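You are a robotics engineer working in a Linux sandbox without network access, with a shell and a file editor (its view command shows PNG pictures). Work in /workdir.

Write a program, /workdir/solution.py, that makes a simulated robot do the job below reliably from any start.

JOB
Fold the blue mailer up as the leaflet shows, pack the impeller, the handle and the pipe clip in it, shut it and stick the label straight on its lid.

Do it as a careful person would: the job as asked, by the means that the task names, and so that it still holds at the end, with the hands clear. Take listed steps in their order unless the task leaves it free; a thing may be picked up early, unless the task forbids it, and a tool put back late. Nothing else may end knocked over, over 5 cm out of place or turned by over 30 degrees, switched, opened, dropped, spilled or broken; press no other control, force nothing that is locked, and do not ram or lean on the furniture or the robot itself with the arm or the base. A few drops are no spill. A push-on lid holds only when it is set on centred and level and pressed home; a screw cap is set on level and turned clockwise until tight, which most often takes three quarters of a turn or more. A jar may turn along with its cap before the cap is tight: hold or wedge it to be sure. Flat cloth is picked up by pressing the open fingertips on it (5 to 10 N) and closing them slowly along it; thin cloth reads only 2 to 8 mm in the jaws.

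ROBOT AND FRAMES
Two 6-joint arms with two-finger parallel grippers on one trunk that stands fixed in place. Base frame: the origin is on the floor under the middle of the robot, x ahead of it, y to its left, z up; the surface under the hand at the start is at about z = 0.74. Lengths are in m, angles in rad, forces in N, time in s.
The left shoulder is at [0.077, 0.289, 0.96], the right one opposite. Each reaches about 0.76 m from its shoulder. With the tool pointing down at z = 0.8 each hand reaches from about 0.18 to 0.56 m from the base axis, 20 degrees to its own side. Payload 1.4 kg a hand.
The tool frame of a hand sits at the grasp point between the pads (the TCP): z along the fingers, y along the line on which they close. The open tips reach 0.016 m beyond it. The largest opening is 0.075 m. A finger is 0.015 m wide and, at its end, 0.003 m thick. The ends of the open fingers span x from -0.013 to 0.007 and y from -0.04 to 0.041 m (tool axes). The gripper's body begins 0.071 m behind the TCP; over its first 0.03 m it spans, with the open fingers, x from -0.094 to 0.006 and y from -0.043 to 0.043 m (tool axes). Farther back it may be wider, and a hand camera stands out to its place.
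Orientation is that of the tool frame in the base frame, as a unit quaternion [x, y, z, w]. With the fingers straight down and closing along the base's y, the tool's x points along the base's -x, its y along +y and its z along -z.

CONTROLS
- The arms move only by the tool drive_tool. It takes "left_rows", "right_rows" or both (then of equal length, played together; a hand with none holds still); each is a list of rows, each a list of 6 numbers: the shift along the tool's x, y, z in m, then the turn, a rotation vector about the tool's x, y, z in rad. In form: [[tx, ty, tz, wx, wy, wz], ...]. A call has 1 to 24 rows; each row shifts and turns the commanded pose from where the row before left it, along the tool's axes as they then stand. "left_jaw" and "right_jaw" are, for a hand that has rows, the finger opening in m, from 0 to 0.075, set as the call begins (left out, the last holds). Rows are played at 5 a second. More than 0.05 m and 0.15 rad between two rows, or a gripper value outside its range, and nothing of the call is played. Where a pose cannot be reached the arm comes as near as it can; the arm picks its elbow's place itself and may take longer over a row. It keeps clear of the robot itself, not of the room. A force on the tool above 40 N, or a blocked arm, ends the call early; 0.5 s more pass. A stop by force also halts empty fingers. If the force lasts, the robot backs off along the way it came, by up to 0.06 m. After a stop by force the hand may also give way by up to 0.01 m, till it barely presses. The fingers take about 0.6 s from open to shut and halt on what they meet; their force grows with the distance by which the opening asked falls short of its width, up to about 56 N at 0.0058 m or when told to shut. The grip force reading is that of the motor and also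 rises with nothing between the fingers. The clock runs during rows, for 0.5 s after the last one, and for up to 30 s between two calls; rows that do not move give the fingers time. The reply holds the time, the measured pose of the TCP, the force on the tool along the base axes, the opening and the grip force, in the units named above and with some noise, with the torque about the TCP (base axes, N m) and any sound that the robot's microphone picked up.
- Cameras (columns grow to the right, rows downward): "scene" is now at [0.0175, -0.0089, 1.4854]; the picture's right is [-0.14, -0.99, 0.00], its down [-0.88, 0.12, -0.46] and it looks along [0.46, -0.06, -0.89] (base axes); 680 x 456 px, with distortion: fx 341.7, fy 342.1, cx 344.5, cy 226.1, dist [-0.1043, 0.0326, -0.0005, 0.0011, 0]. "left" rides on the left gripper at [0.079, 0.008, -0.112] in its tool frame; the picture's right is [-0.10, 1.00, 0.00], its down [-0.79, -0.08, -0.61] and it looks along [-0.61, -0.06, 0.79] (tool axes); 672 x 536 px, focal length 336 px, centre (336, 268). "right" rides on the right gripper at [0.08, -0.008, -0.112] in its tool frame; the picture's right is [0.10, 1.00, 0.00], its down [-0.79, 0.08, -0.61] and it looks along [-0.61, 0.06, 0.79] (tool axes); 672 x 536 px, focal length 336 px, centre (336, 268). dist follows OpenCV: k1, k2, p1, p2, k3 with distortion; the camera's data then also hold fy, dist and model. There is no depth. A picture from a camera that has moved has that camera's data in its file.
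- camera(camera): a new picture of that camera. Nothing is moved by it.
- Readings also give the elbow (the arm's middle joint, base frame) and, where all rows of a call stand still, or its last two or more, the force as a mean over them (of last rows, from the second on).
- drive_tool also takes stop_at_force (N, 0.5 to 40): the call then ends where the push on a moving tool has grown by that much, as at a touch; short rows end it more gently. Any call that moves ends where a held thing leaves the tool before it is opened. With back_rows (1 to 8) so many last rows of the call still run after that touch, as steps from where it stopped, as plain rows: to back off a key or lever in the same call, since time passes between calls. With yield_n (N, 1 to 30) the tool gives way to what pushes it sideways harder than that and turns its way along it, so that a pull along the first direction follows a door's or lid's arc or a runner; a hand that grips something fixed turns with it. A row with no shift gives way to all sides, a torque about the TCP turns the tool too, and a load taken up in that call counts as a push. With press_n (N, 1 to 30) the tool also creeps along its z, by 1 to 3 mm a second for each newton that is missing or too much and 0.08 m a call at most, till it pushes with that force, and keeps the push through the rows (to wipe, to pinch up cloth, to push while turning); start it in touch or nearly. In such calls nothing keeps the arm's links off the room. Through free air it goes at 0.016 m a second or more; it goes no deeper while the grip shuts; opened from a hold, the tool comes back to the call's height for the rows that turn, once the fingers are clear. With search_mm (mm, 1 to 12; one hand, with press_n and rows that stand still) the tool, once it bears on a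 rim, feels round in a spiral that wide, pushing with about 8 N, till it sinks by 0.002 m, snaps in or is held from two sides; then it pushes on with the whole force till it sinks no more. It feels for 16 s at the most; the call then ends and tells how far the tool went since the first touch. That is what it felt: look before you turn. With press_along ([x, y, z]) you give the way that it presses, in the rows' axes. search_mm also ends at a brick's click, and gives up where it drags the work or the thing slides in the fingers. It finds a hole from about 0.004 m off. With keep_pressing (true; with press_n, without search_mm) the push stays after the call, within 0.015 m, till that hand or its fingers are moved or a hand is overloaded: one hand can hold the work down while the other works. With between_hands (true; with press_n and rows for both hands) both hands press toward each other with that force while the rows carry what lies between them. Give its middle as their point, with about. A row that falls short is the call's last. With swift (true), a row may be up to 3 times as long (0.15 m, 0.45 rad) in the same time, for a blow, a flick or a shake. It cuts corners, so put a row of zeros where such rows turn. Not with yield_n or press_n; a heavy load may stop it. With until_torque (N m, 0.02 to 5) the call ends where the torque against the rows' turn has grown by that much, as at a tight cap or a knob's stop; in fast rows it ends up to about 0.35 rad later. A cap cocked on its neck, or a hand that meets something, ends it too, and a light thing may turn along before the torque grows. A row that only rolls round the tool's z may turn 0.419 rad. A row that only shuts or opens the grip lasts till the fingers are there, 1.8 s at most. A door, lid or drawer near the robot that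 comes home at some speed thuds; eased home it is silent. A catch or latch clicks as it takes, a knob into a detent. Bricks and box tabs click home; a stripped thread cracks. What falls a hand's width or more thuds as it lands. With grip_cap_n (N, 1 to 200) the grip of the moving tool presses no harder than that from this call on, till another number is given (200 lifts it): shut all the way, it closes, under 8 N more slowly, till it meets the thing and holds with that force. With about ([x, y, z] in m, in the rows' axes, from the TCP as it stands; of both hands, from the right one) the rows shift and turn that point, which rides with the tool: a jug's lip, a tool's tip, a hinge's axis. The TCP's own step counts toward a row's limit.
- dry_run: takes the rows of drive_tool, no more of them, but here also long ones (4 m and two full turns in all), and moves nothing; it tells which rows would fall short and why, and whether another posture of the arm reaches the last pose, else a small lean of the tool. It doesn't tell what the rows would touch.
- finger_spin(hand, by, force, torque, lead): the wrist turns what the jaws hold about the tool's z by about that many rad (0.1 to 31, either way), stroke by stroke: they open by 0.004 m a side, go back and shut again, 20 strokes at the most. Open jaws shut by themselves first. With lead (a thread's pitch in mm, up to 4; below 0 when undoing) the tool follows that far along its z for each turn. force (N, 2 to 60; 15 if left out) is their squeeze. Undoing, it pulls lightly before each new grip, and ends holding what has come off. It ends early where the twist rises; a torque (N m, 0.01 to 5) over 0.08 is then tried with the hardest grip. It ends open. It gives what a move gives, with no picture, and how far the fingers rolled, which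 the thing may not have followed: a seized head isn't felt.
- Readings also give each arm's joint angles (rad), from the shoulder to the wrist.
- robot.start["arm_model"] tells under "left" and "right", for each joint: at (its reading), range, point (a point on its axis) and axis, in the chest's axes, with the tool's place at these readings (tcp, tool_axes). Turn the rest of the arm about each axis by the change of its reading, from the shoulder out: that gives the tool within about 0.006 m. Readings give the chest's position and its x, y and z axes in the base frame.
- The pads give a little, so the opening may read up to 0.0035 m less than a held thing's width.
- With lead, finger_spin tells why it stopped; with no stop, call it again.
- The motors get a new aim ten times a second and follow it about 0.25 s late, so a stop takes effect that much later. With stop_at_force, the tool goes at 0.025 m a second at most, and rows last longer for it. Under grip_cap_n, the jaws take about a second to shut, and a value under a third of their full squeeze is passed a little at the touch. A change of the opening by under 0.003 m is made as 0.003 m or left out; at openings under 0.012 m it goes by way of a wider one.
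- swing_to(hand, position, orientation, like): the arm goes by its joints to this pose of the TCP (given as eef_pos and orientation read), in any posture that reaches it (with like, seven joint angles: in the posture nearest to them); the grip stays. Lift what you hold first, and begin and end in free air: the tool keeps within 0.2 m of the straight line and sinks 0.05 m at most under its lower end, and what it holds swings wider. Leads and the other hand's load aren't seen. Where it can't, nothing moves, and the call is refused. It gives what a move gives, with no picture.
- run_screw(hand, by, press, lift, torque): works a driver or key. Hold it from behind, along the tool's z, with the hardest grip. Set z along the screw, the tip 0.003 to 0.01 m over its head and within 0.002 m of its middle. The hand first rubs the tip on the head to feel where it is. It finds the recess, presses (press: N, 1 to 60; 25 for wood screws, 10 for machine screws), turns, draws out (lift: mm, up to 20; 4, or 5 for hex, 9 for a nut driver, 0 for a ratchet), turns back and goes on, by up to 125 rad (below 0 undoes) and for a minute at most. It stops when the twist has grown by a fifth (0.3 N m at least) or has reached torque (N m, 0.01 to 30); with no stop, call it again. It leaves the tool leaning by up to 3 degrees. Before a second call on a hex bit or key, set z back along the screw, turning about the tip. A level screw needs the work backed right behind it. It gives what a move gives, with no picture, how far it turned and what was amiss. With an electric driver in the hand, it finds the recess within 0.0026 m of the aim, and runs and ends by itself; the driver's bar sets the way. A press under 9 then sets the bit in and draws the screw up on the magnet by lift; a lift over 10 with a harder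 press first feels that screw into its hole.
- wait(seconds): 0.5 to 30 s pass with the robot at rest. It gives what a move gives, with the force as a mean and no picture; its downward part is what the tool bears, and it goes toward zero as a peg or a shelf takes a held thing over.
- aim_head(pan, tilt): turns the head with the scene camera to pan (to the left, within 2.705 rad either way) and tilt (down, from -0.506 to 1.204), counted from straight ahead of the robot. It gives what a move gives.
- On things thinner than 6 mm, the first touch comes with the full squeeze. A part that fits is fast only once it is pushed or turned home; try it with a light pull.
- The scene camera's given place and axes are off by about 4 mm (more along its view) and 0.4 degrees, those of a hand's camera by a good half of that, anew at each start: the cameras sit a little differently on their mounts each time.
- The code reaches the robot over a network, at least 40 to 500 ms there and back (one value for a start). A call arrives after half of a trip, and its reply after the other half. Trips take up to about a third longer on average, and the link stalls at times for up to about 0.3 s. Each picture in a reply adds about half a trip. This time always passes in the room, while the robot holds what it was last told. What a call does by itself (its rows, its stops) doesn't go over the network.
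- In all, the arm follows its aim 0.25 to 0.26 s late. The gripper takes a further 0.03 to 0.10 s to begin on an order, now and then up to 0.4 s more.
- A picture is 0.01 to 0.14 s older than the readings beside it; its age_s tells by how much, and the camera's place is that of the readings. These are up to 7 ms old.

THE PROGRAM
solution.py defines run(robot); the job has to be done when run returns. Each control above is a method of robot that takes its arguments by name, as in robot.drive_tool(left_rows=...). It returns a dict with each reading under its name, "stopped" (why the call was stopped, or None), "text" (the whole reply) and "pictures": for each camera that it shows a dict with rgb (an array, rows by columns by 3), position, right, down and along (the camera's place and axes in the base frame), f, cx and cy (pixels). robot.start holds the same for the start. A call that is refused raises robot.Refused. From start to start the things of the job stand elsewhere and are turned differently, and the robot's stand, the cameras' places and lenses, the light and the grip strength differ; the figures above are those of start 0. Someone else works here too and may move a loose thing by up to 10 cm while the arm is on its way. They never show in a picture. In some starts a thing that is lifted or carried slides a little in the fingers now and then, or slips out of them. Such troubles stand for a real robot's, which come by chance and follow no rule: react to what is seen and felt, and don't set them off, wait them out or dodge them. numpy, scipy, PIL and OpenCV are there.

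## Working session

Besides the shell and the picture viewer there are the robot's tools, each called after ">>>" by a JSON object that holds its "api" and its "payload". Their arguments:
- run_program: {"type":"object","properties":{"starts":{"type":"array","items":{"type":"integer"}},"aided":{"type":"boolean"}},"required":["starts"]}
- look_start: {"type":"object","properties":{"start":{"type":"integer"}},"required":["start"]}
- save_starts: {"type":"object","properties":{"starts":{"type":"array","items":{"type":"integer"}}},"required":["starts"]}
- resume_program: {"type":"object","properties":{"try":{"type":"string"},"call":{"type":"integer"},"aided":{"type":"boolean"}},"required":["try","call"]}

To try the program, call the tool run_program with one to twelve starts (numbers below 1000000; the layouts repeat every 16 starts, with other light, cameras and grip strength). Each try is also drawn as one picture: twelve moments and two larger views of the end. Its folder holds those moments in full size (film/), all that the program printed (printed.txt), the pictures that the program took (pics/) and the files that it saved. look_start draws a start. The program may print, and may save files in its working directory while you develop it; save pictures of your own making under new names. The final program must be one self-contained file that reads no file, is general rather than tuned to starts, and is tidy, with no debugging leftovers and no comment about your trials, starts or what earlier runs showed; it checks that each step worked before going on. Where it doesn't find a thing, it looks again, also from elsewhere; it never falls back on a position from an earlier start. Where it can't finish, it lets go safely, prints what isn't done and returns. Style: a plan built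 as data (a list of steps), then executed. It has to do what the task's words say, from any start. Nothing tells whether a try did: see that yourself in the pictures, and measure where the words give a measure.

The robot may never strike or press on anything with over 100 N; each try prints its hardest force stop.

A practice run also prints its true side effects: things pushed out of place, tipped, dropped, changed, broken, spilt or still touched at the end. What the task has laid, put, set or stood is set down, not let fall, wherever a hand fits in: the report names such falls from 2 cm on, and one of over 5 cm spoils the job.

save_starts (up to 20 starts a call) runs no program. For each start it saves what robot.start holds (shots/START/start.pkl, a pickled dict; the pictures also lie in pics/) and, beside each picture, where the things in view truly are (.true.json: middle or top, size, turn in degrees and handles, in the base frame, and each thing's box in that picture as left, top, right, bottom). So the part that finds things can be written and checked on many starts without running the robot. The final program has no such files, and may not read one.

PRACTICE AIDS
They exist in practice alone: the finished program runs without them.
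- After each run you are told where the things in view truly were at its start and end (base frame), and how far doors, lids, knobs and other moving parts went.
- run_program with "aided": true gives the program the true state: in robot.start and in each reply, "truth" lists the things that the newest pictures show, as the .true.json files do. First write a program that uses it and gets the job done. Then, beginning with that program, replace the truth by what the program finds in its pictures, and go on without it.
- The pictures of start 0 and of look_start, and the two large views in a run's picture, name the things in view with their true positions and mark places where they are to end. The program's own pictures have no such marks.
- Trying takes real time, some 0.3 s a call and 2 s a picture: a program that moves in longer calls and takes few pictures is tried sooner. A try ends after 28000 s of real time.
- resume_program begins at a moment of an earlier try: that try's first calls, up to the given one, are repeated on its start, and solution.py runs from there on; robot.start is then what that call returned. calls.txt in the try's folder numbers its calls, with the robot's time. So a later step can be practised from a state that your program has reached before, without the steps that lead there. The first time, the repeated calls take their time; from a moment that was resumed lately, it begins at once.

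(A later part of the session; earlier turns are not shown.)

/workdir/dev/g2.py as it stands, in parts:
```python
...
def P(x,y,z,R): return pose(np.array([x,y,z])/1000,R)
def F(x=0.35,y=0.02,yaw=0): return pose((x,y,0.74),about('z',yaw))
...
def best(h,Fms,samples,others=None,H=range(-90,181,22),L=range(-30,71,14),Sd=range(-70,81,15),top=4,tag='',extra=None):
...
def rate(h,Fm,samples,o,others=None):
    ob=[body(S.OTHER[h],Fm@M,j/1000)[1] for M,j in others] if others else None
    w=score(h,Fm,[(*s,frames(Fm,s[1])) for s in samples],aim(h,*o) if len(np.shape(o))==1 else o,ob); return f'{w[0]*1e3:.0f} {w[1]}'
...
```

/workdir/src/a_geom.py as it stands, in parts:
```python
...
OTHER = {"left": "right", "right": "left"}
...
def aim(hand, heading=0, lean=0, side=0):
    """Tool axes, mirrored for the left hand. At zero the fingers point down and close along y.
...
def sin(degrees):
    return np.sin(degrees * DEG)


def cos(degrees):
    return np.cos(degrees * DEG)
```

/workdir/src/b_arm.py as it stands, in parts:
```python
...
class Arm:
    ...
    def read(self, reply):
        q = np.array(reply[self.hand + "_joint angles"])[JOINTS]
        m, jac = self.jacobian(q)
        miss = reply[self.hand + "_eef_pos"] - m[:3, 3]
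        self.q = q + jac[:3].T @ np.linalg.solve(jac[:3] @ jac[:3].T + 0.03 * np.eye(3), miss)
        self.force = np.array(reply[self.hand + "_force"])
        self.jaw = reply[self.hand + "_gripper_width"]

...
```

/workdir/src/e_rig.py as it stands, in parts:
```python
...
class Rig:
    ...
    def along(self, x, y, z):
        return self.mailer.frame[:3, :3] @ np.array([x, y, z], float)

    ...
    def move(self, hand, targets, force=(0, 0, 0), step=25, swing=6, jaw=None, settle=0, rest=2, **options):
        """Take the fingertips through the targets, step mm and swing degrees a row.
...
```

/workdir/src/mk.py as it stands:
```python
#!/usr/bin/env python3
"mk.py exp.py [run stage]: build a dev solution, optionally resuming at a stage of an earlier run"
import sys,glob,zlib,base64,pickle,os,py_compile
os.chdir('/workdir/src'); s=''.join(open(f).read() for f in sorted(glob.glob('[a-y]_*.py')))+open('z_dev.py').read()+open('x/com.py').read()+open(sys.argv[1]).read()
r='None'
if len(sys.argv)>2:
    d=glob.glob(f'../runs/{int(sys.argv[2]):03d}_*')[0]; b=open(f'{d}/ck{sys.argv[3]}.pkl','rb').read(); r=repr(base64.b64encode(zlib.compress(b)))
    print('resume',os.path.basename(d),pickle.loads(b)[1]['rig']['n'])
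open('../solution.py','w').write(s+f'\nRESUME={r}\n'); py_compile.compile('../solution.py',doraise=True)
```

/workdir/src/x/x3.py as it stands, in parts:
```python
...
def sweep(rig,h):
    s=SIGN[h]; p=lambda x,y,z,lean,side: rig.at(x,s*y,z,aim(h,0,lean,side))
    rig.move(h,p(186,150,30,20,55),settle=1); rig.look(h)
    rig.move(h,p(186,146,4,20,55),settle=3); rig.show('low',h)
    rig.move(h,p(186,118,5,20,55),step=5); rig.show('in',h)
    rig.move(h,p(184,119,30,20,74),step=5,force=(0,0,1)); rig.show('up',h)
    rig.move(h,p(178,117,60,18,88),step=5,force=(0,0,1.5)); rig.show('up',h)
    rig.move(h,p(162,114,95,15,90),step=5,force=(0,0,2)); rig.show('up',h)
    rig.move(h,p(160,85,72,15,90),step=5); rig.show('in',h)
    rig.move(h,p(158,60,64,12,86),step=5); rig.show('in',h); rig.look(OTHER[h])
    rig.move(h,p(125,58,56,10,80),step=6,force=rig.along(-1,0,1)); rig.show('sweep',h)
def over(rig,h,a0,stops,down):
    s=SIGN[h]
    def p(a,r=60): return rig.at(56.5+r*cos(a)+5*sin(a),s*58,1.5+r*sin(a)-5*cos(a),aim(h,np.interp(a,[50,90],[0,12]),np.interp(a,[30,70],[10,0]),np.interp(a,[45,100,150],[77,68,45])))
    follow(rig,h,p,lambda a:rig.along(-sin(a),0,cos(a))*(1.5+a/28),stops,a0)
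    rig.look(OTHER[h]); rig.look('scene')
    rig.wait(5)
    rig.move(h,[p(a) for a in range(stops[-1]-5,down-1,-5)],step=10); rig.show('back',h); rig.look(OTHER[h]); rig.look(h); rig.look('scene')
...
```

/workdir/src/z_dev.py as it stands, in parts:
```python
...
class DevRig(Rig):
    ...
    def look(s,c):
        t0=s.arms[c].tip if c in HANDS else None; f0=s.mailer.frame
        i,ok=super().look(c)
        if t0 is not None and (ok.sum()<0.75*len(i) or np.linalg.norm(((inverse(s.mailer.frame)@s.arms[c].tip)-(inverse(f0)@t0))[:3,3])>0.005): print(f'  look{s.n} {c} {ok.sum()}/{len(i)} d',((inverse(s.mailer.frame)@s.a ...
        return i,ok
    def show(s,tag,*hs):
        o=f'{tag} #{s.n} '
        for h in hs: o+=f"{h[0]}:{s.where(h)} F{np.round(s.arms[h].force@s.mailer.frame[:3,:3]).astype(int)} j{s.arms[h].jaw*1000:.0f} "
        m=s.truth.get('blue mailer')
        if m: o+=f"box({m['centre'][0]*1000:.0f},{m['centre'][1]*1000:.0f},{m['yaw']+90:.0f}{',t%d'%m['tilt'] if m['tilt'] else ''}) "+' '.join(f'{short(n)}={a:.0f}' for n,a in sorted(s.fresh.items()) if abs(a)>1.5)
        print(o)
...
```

>>> {"api": "resume_program", "payload": {"try": "027_start11", "call": 59, "aided": true}}

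```text
start 11: the program ran to its end; ended at 168 s after 29 calls; force stops 0; side effects: wp mailer is still touched; picture: runs/028_start11/film.png
truly, at the start (base frame, m): blue mailer middle [0.256, 0.042, 0.741], turned -98.0 degrees; impeller middle [0.341, 0.363, 0.748], turned -130.0 degrees; blue mailer inside top [0.26, 0.042, 0.743], turned -98.0 degrees; handle middle [0.527, 0.298, 0.748], turned 97.0 degrees; pipe clip middle [0.423, 0.427, 0.748], turned 170.0 degrees; label middle [0.232, -0.3, 0.815], turned -119.0 degrees; label feeder middle [0.264, -0.319, 0.777], turned -119.0 degrees; blue mailer right lid wing middle [0.419, -0.084, 0.741], turned to 0.0 degrees (shut 90.0, open 0.0); blue mailer right inner wall middle [0.228, -0.152, 0.741], turned to 0.0 degrees (shut 90.0, open 0.0); blue mailer right back ear middle [0.329, -0.079, 0.741], turned to 0.0 degrees (shut 90.0, open 0.0); blue mailer right wall top middle [0.234, -0.116, 0.741], turned to 0.0 degrees (shut 90.0, open 0.0); blue mailer right outer wall middle [0.239, -0.079, 0.741], turned to -0.0 degrees (shut 90.0, open 0.0); blue mailer lid middle [0.434, 0.017, 0.741], turned to -0.0 degrees (shut 90.0, open 0.0); blue mailer tuck flap middle [0.518, 0.006, 0.741], turned to -0.0 degrees (shut 90.0, open 0.0); blue mailer back wall middle [0.346, 0.03, 0.741], turned to -0.0 degrees (shut 90.0, open 0.0); blue mailer left inner wall middle [0.283, 0.237, 0.741], turned to 0.0 degrees (shut 90.0, open 0.0)
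truly, at the end (base frame, m): blue mailer middle [0.355, 0.023, 0.741], turned -91.0 degrees; impeller middle [0.341, 0.363, 0.748], turned -130.0 degrees; blue mailer inside top [0.359, 0.023, 0.743], turned -91.0 degrees; handle middle [0.527, 0.298, 0.748], turned 97.0 degrees; pipe clip middle [0.423, 0.427, 0.748], turned 170.0 degrees; label middle [0.232, -0.3, 0.815], turned -119.0 degrees; blue mailer front wall middle [0.265, 0.025, 0.742], turned to 0.0 degrees (shut 90.0, open 0.0); blue mailer right back ear middle [0.442, -0.088, 0.742], turned to 0.0 degrees (shut 90.0, open 0.0); blue mailer back wall middle [0.446, 0.022, 0.742], turned to 0.8 degrees (shut 90.0, open 0.0); blue mailer right lid wing middle [0.533, -0.081, 0.751], turned to 18.9 degrees (shut 90.0, open 0.0); blue mailer left front ear middle [0.268, 0.135, 0.742], turned to 0.0 degrees (shut 90.0, open 0.0); blue mailer right outer wall middle [0.353, -0.099, 0.742], turned to 0.0 degrees (shut 90.0, open 0.0); blue mailer left outer wall middle [0.358, 0.146, 0.741], turned to 0.0 degrees (shut 90.0, open 0.0); blue mailer lid middle [0.535, 0.02, 0.743], turned to -0.8 degrees (shut 90.0, open 0.0); blue mailer right front ear middle [0.264, -0.085, 0.742], turned to 0.0 degrees (shut 90.0, open 0.0); blue mailer right wall top middle [0.352, -0.136, 0.742], turned to 0.2 degrees (shut 90.0, open 0.0)
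truly, parts that move: blue mailer right lid wing turns from 90 (shut) to 0 (open) degrees: 0 at the start, 0 to 35.3 on the way, 18.9 at the end; blue mailer right inner wall turns from 90 (shut) to 0 (open) degrees: 0 at the start, 0 to 0 on the way, -0 at the end; blue mailer right back ear turns from 90 (shut) to 0 (open) degrees: 0 at the start, 0 to 0 on the way, 0 at the end; blue mailer right wall top turns from 90 (shut) to 0 (open) degrees: 0 at the start, 0 to 0.2 on the way, 0.2 at the end; blue mailer right outer wall turns from 90 (shut) to 0 (open) degrees: -0 at the start, -0 to -0 on the way, 0 at the end; blue mailer lid turns from 90 (shut) to 0 (open) degrees: -0 at the start, -0.8 to -0 on the way, -0.8 at the end; blue mailer tuck flap turns from 90 (shut) to 0 (open) degrees: -0 at the start, -1.7 to 0.1 on the way, -1.1 at the end; blue mailer back wall turns from 90 (shut) to 0 (open) degrees: -0 at the start, -0 to 1.1 on the way, 0.8 at the end
== 6 sweep right @59 t=109.8
low #66 r:[ 185.9 -146.3    3.6] F[ 4  0 -2] j0 box(355,23,-1) rw=14
in #67 r:[ 185.1 -122.3    2.9] F[-4 -3  2] j0 box(355,23,-1) rw=15
up #68 r:[ 182.2 -120.4   27.9] F[ 1 -1  0] j0 box(355,23,-1) rw=34 tuck=-2
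up #69 r:[ 177.4 -117.2   68.2] F[-3  0  3] j0 box(355,23,-1) rw=19
up #70 r:[ 159.4 -113.3   97.1] F[ 3  0 -4] j0 box(355,23,-1) rw=19
in #71 r:[160.4 -84.3  75.4] F[-3  0  4] j0 box(355,23,-1) rw=19
in #72 r:[156.2 -59.9  57.3] F[-1  0 -3] j0 box(355,23,-1) rw=19
sweep #74 r:[118.9 -57.2  53.6] F[ 3  1 -4] j0 box(355,23,-1) rw=19
== 7 over right 45 (70, 90, 110, 125, 140) 60 @74 t=138.5
arc70 e[15.4 -4.6 -8.9] #75 r:[ 66.2 -53.7  65. ] F[-2  1  2] j0 box(355,23,-1) rw=19
arc90 e[8.  1.1 7.6] #76 r:[ 53.5 -59.2  53.9] F[-4  1  3] j0 box(355,23,-1) rw=19
arc110 e[ 8.   4.1 16.7] #77 r:[ 32.8 -62.3  42.9] F[ 5  0 -3] j0 box(355,23,-1) rw=19
arc125 e[5.2 6.  9.1] #78 r:[ 21.1 -64.1  44.4] F[ 4 -1 -3] j0 box(355,23,-1) rw=19
arc140 e[5.6 6.  7.8] #79 r:[  8.3 -64.1  36.1] F[ 3  0 -2] j0 box(355,23,-1) 
arc140 e[6.9 2.6 1.9] #80 r:[  6.9 -60.7  42. ] F[ 2  0 -3] j0 box(355,23,-1) 
arc140 e[ 4.1 -1.7  1.2] #81 r:[  9.6 -56.4  42.7] F[-4 -1  1] j0 box(355,23,-1) 
back #85 r:[ 88.3 -58.1  49.9] F[ 1 -1  1] j0 box(355,23,-1) rw=19
== 8 stop @88 t=166.1
```

```bash
cd /workdir/src; python3 - <<'E'
s=open('x/x3.py').read()
a=s.index("    rig.move(h,p(186,118,5"); b=s.index("def over")
s=s[:a]+'''    rig.move(h,p(186,115,6,20,56),step=5); rig.show('in',h)
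    rig.move(h,p(186,95,7,20,57),step=5,force=rig.along(0,-s*1,0)); rig.show('in',h)
    rig.move(h,p(186,80,7,20,57),step=5,force=rig.along(0,-s*3,0)); rig.show('in',h)
    for a in (10,20,32,45):
        rig.move(h,p(56+130*cos(a*1.1),80,5+130*sin(a*1.1),20-a/5,min(85,57+a*1.2)),step=5,force=rig.along(-sin(a)*(0.5+a/30),-s*3,cos(a)*(0.5+a/30))); rig.show('up',h)
    rig.look(OTHER[h])
    rig.move(h,[p(165,84,60,15,84),p(165,84,38,15,76)],step=6); rig.show('down',h)
    rig.move(h,p(155,58,36,12,75),step=5); rig.show('in',h); rig.look(OTHER[h])
    rig.move(h,p(140,58,52,10,80),step=6,force=rig.along(-0.5,0,1)); rig.show('sweep',h)
    rig.move(h,p(110,58,46,10,78),step=6,force=rig.along(-1.5,0,2)); rig.show('sweep',h)
'''+s[b:]
open('x/x3.py','w').write(s)
E
./mk.py x/x3.py 27 6; python3 mock.py 11
```

```text
resume 027_start11 59
== 6 sweep right @59 t=109.8
== 7 over right 45 (70, 90, 110, 125, 140) 60 @75 t=0
== 8 stop @89 t=0
```

>>> {"api": "resume_program", "payload": {"try": "027_start11", "call": 59, "aided": true}}

```text
start 11: the program ran to its end; ended at 174 s after 33 calls; force stops 0; side effects: wp mailer is still touched; picture: runs/029_start11/film.png
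truly, at the start (base frame, m): blue mailer middle [0.256, 0.042, 0.741], turned -98.0 degrees; impeller middle [0.341, 0.363, 0.748], turned -130.0 degrees; blue mailer inside top [0.26, 0.042, 0.743], turned -98.0 degrees; handle middle [0.527, 0.298, 0.748], turned 97.0 degrees; pipe clip middle [0.423, 0.427, 0.748], turned 170.0 degrees; label middle [0.232, -0.3, 0.815], turned -119.0 degrees; label feeder middle [0.264, -0.319, 0.777], turned -119.0 degrees; blue mailer right lid wing middle [0.419, -0.084, 0.741], turned to 0.0 degrees (shut 90.0, open 0.0); blue mailer right inner wall middle [0.228, -0.152, 0.741], turned to 0.0 degrees (shut 90.0, open 0.0); blue mailer right back ear middle [0.329, -0.079, 0.741], turned to 0.0 degrees (shut 90.0, open 0.0); blue mailer right wall top middle [0.234, -0.116, 0.741], turned to 0.0 degrees (shut 90.0, open 0.0); blue mailer right outer wall middle [0.239, -0.079, 0.741], turned to -0.0 degrees (shut 90.0, open 0.0); blue mailer lid middle [0.434, 0.017, 0.741], turned to -0.0 degrees (shut 90.0, open 0.0); blue mailer tuck flap middle [0.518, 0.006, 0.741], turned to -0.0 degrees (shut 90.0, open 0.0); blue mailer back wall middle [0.346, 0.03, 0.741], turned to -0.0 degrees (shut 90.0, open 0.0); blue mailer left inner wall middle [0.283, 0.237, 0.741], turned to 0.0 degrees (shut 90.0, open 0.0)
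truly, at the end (base frame, m): blue mailer middle [0.357, 0.026, 0.741], turned -89.0 degrees; impeller middle [0.341, 0.363, 0.748], turned -130.0 degrees; blue mailer inside top [0.361, 0.026, 0.743], turned -89.0 degrees; handle middle [0.527, 0.298, 0.748], turned 97.0 degrees; pipe clip middle [0.423, 0.427, 0.748], turned 170.0 degrees; label middle [0.232, -0.3, 0.815], turned -119.0 degrees; blue mailer right back ear middle [0.423, -0.083, 0.773], turned to -0.5 degrees (shut 90.0, open 0.0); blue mailer front wall middle [0.267, 0.024, 0.742], turned to 0.1 degrees (shut 90.0, open 0.0); blue mailer right lid wing middle [0.433, -0.073, 0.864], turned to 23.2 degrees (shut 90.0, open 0.0); blue mailer back wall middle [0.421, 0.027, 0.775], turned to 78.1 degrees (shut 90.0, open 0.0); blue mailer lid middle [0.44, 0.028, 0.862], turned to -0.9 degrees (shut 90.0, open 0.0); blue mailer right outer wall middle [0.36, -0.097, 0.741], turned to -0.0 degrees (shut 90.0, open 0.0); blue mailer left front ear middle [0.266, 0.134, 0.742], turned to 0.0 degrees (shut 90.0, open 0.0); blue mailer left outer wall middle [0.355, 0.148, 0.741], turned to 0.0 degrees (shut 90.0, open 0.0); blue mailer right wall top middle [0.361, -0.134, 0.742], turned to 0.2 degrees (shut 90.0, open 0.0); blue mailer right front ear middle [0.271, -0.086, 0.742], turned to 0.0 degrees (shut 90.0, open 0.0)
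truly, parts that move: blue mailer right lid wing turns from 90 (shut) to 0 (open) degrees: 0 at the start, 0 to 49.1 on the way, 23.2 at the end; blue mailer right inner wall turns from 90 (shut) to 0 (open) degrees: 0 at the start, 0 to 0 on the way, -0 at the end; blue mailer right back ear turns from 90 (shut) to 0 (open) degrees: 0 at the start, -3.7 to 0 on the way, -0.5 at the end; blue mailer right wall top turns from 90 (shut) to 0 (open) degrees: 0 at the start, 0 to 0.2 on the way, 0.2 at the end; blue mailer right outer wall turns from 90 (shut) to 0 (open) degrees: -0 at the start, -0 to -0 on the way, -0 at the end; blue mailer lid turns from 90 (shut) to 0 (open) degrees: -0 at the start, -14 to 6.8 on the way, -0.9 at the end; blue mailer tuck flap turns from 90 (shut) to 0 (open) degrees: -0 at the start, -6.1 to 0.1 on the way, -0.6 at the end; blue mailer back wall turns from 90 (shut) to 0 (open) degrees: -0 at the start, -0 to 136.6 on the way, 78.1 at the end
== 6 sweep right @59 t=109.8
low #65 r:[ 186.1 -146.     4. ] F[ 3 -1 -3] j0 box(355,23,-1) rw=14
in #66 r:[ 186.6 -120.     4.7] F[-1 -2  2] j0 box(355,23,-1) rw=19
in #67 r:[186.8 -99.9   6.3] F[-5 -3  3] j0 box(355,23,-1) rw=35
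in #68 r:[185.  -79.1   8.8] F[-4 -5  2] j0 box(356,24,0) rw=49
up #69 r:[182.7 -80.7  16.9] F[ 2 -1 -1] j0 box(356,24,0) back=5 lid=-4 rw=42 tuck=-6
up #70 r:[174.  -75.8  50.8] F[-1 -2  0] j0 box(357,26,1) back=20 lid=6 rw=35
up #71 r:[161.  -76.3  74.3] F[ 4 -1 -5] j0 box(357,26,1) back=32 lid=7 rw=34
up #72 r:[137.6 -76.8  96.7] F[ 5  0 -5] j0 box(357,26,1) back=48 lid=7 rw=32
  look73 left 15/62 d [-0.   0.1 -0.2]
down #74 r:[163.9 -83.7  34.4] F[-1  0 -2] j0 box(357,26,1) back=19 rw=23
in #75 r:[155.8 -62.   30.6] F[-1 -2  0] j0 box(357,26,1) back=20 rw=34
  look76 left 17/57 d [-0.1  0.1 -0.1]
sweep #77 r:[142.1 -61.1  46. ] F[ 1 -1 -1] j0 box(357,26,1) back=33 rw=30
sweep #78 r:[122.  -63.   52.4] F[ 6 -3 -4] j0 box(357,26,1) back=44 rw=26
== 7 over right 45 (70, 90, 110, 125, 140) 60 @78 t=146.6
arc70 e[ 1.9  2.1 -9.5] #79 r:[ 79.9 -60.1  65.7] F[-2  0  2] j0 box(357,26,1) back=79 rw=23
arc90 e[ 5.8 -4.3  2.6] #80 r:[ 55.6 -53.8  58.9] F[-2  1  2] j0 box(357,26,1) back=100 rw=23
arc110 e[6.4 0.7 9.7] #81 r:[ 34.3 -58.8  49.9] F[ 6  1 -1] j0 box(357,26,1) back=125 rw=23
arc125 e[-2.1  1.6  2.8] #82 r:[ 28.3 -59.6  50.7] F[7 0 1] j0 box(357,26,1) back=129 lid=-5 rw=23
arc140 e[-9.5  1.4 -2.7] #83 r:[ 23.3 -59.2  46.6] F[ 7 -1  4] j0 box(357,26,1) back=134 lid=-12 rw=23
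arc140 e[-8.5  1.1 -2. ] #84 r:[ 22.2 -59.   45.9] F[ 7 -1  4] j0 box(357,26,1) back=135 lid=-12 rw=23
arc140 e[-7.4  0.6 -1.5] #85 r:[ 21.2 -58.5  45.4] F[ 9 -3  5] j0 box(357,26,1) back=136 lbe=-3 lid=-14 rbe=-3 rw=23
  look86 left 11/28 d [ 0.1 -0.  -0. ]
back #89 r:[ 89.3 -55.9  51. ] F[ 2 -1  1] j0 box(357,26,1) back=78 rw=23
  look90 left 15/29 d [-0.2  0.3 -0.3]
== 8 stop @92 t=172.7
```

```bash
cd /workdir/dev
cat > t1.py <<'E'
from g2 import *
import sys
Fm=[F(float(sys.argv[1]),0.03,0)]
for x,y in((-42,0),(-42,40),(-42,70),(-30,70)):
    best('left',Fm,[((x,y,3),dict(back=a,lid=l),0) for a,l in((148,-9),(135,-5),(120,0))],tag=f'{sys.argv[1]} holder {x},{y}',top=3,H=range(-30,181,15),L=range(-30,71,10),Sd=range(-70,71,10))
E
export OMP_NUM_THREADS=1; python3 t1.py 0.38 > /tmp/o1 & python3 t1.py 0.43 > /tmp/o2; wait; cat /tmp/o1 /tmp/o2
```

```text
0.38 holder -42,0 (90, -4, -50) 5 lplate | (89, 20, -50) 2 Ltuck
0.38 holder -42,40 (82, 28, -50) 2 lplate | (75, 4, -56) 0 lplate
0.38 holder -42,70 (97, 24, -50) 6 left wing | (75, 0, -60) -1 Ltuck
0.38 holder -30,70 (90, 30, -50) 2 left wing
0.43 holder -42,0 (90, -6, -50) 9 table | (75, 36, -50) 3 tuck
0.43 holder -42,40 (90, 40, -50) 3 table | (75, 0, -60) 1 table
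0.43 holder -42,70 (90, 30, -50) 8 table | (150, 0, -60) 1 table | (83, 0, -60) 1 table
0.43 holder -30,70 (90, 30, -50) 2 left wing
```

```bash
cd /workdir/dev; cat >> g2.py <<'E'
def onfront(a,r,y,off=4): return (-56.5-r*cos(a)-off*sin(a),y,1.5+r*sin(a)-off*cos(a))
def onear(end,side,a,r=38,z=40,off=5): return (end*(56.5+off*cos(a)-r*sin(a)),side*(85+r*cos(a)+off*sin(a)),z)
E
cat > t1.py <<'E'
from g2 import *
Fm=[F(0.38,0.0,4),F(0.39,0.1,-4)]
for x,y in((0,-172),(-10,-200)):
    best('right',Fm,[((x,y,3),dict(back=90,front=a,lw=23),60) for a in(0,90,110,130,150)],tag=f'holder {x},{y}',top=3,Sd=[0],H=range(-90,181,15),L=range(-30,71,8))
H=[(P(-5,-175,3,aim('right',90,22)),60)]
for y in(-60,-30):
    best('left',Fm,[(onfront(a,r,y),dict(back=90,front=a,lw=23),0) for a,r in((80,55),(110,55),(130,55),(150,55))],H,tag=f'front pusher {y}',top=4)
    for o in((90,10,-30),(90,25,-30),(70,20,-25),(60,25,-15),(90,20,-20)):
        print(o,[rate('left',f,[(onfront(a,r,y),dict(back=90,front=b,lw=23),0)],o,H) for f in Fm for a,b,r in((2,0,80),(10,17,68),(80,80,55),(150,150,55))])
E
cat > t2.py <<'E'
from g2 import *
Fm=[F(0.38,0.0,4),F(0.39,0.1,-4)]
st=dict(back=88,front=88,lw=23)
for x,y in((-10,-30),(-10,-55)):
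    best('right',Fm,[((x,y,3),st,0)],tag=f'holder1 {x},{y}',top=3)
    best('right',Fm,[((x,y,3),st,40)],tag=f'holder2 {x},{y}',top=3,Sd=[0],H=range(-90,181,15),L=range(-30,71,8))
for end,n in((-1,'lfe'),(1,'lbe')):
  for As in((-10,30,60),(60,100),(100,125,150),(-10,30,60,90,120,150)):
    best('left',Fm,[(onear(end,1,a,z=45),{**st,n:max(a,0)},0) for a in As],tag=f'{n} {As}',top=3)
E
export OMP_NUM_THREADS=1; python3 t1.py > /tmp/o1 & python3 t2.py > /tmp/o2; wait; cat /tmp/o1 /tmp/o2
```

```text
holder 0,-172 (-60, -22, 0) 27 right inner | (75, 42, 0) 23 table | (109, 30, 0) 17 right wing
holder -10,-200 (-64, -10, 0) 47 joint | (68, 34, 0) 42 table | (62, 34, 0) 42 table
front pusher -60 (86, 40, -40) 19 arm | (54, 54, -10) 16 plate | (152, -26, -25) -2 arm | (108, -2, -25) -10 arm
(90, 10, -30) ['-17 lplate', '-3 plate', '13 arm', '-12 arm', '-18 lplate', '-12 plate', '13 arm', '-12 arm']
(90, 25, -30) ['-18 lplate', '-12 plate', '26 arm', '-4 arm', '-16 lplate', '-12 plate', '26 arm', '-4 arm']
(70, 20, -25) ['-12 plate', '-12 plate', '-20 cross', '-12 arm', '-12 plate', '-4 plate', '-20 cross', '-12 arm']
(60, 25, -15) ['-12 plate', '-12 plate', '-20 cross', '-7 arm', '-12 plate', '-7 plate', '-20 cross', '-7 arm']
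(90, 20, -20) ['-5 plate', '9 plate', '-20 cross', '-10 arm', '-11 plate', '4 plate', '-20 cross', '-10 arm']
front pusher -30 (100, 24, -36) 29 front | (68, 40, -29) 27 joint | (98, 22, -40) 25 plate | (130, -18, -40) 5 plate
(90, 10, -30) ['-18 lplate', '-5 plate', '30 arm', '-3 arm', '-17 lplate', '-10 plate', '30 arm', '-3 arm']
(90, 25, -30) ['-19 lplate', '-12 plate', '29 front', '23 arm', '-15 lplate', '-12 plate', '29 front', '23 arm']
(70, 20, -25) ['-12 plate', '-12 plate', '-20 cross', '-1 arm', '-12 plate', '-2 plate', '-20 cross', '-1 arm']
(60, 25, -15) ['-12 plate', '-12 plate', '-20 cross', '-5 arm', '-12 plate', '-5 plate', '-20 cross', '-5 arm']
(90, 20, -20) ['-7 plate', '7 plate', '-20 cross', '14 arm', '-9 plate', '6 plate', '-20 cross', '14 arm']
holder1 -10,-30 (108, 28, -10) 1 front
holder2 -10,-30 (90, 46, 0) -6 Lright wing | (94, 2, 0) -8 Ltuck
holder1 -10,-55 (104, 32, -10) 2 right front ear | (-68, -30, 20) -4 Lright wing
holder2 -10,-55 (86, 38, 0) 1 right front ear | (90, -6, 0) -11 Llid
lfe (-10, 30, 60) (-72, -16, 20) 35 left wing | (90, 40, -17) 27 joint | (68, 54, 5) 18 left wing
lfe (60, 100) (-76, -30, 35) 32 table | (82, 54, -10) 30 left wing | (-32, -14, 65) 24 left wing
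lfe (100, 125, 150) (86, 50, 1) 12 left front ear | (-80, -30, 5) 10 left front ear
lfe (-10, 30, 60, 90, 120, 150) 
lbe (-10, 30, 60) (42, 26, 50) 4 joint
lbe (60, 100) (-24, -2, 65) 12 left wing | (-68, -30, 43) 7 left wing | (64, 68, 65) -6 table
lbe (100, 125, 150) (112, 26, -40) 13 left front ear | (56, 54, -10) 9 front
lbe (-10, 30, 60, 90, 120, 150) 
```

```bash
cd /workdir/src; ls ../runs/029_start11/look*; ./sh.py 29 3 0.7 73 86 87 90 91 92
```

```text
../runs/029_start11/look062.pkl
../runs/029_start11/look073.pkl
../runs/029_start11/look076.pkl
../runs/029_start11/look086.pkl
../runs/029_start11/look087.pkl
../runs/029_start11/look090.pkl
../runs/029_start11/look091.pkl
../runs/029_start11/look092.pkl
```

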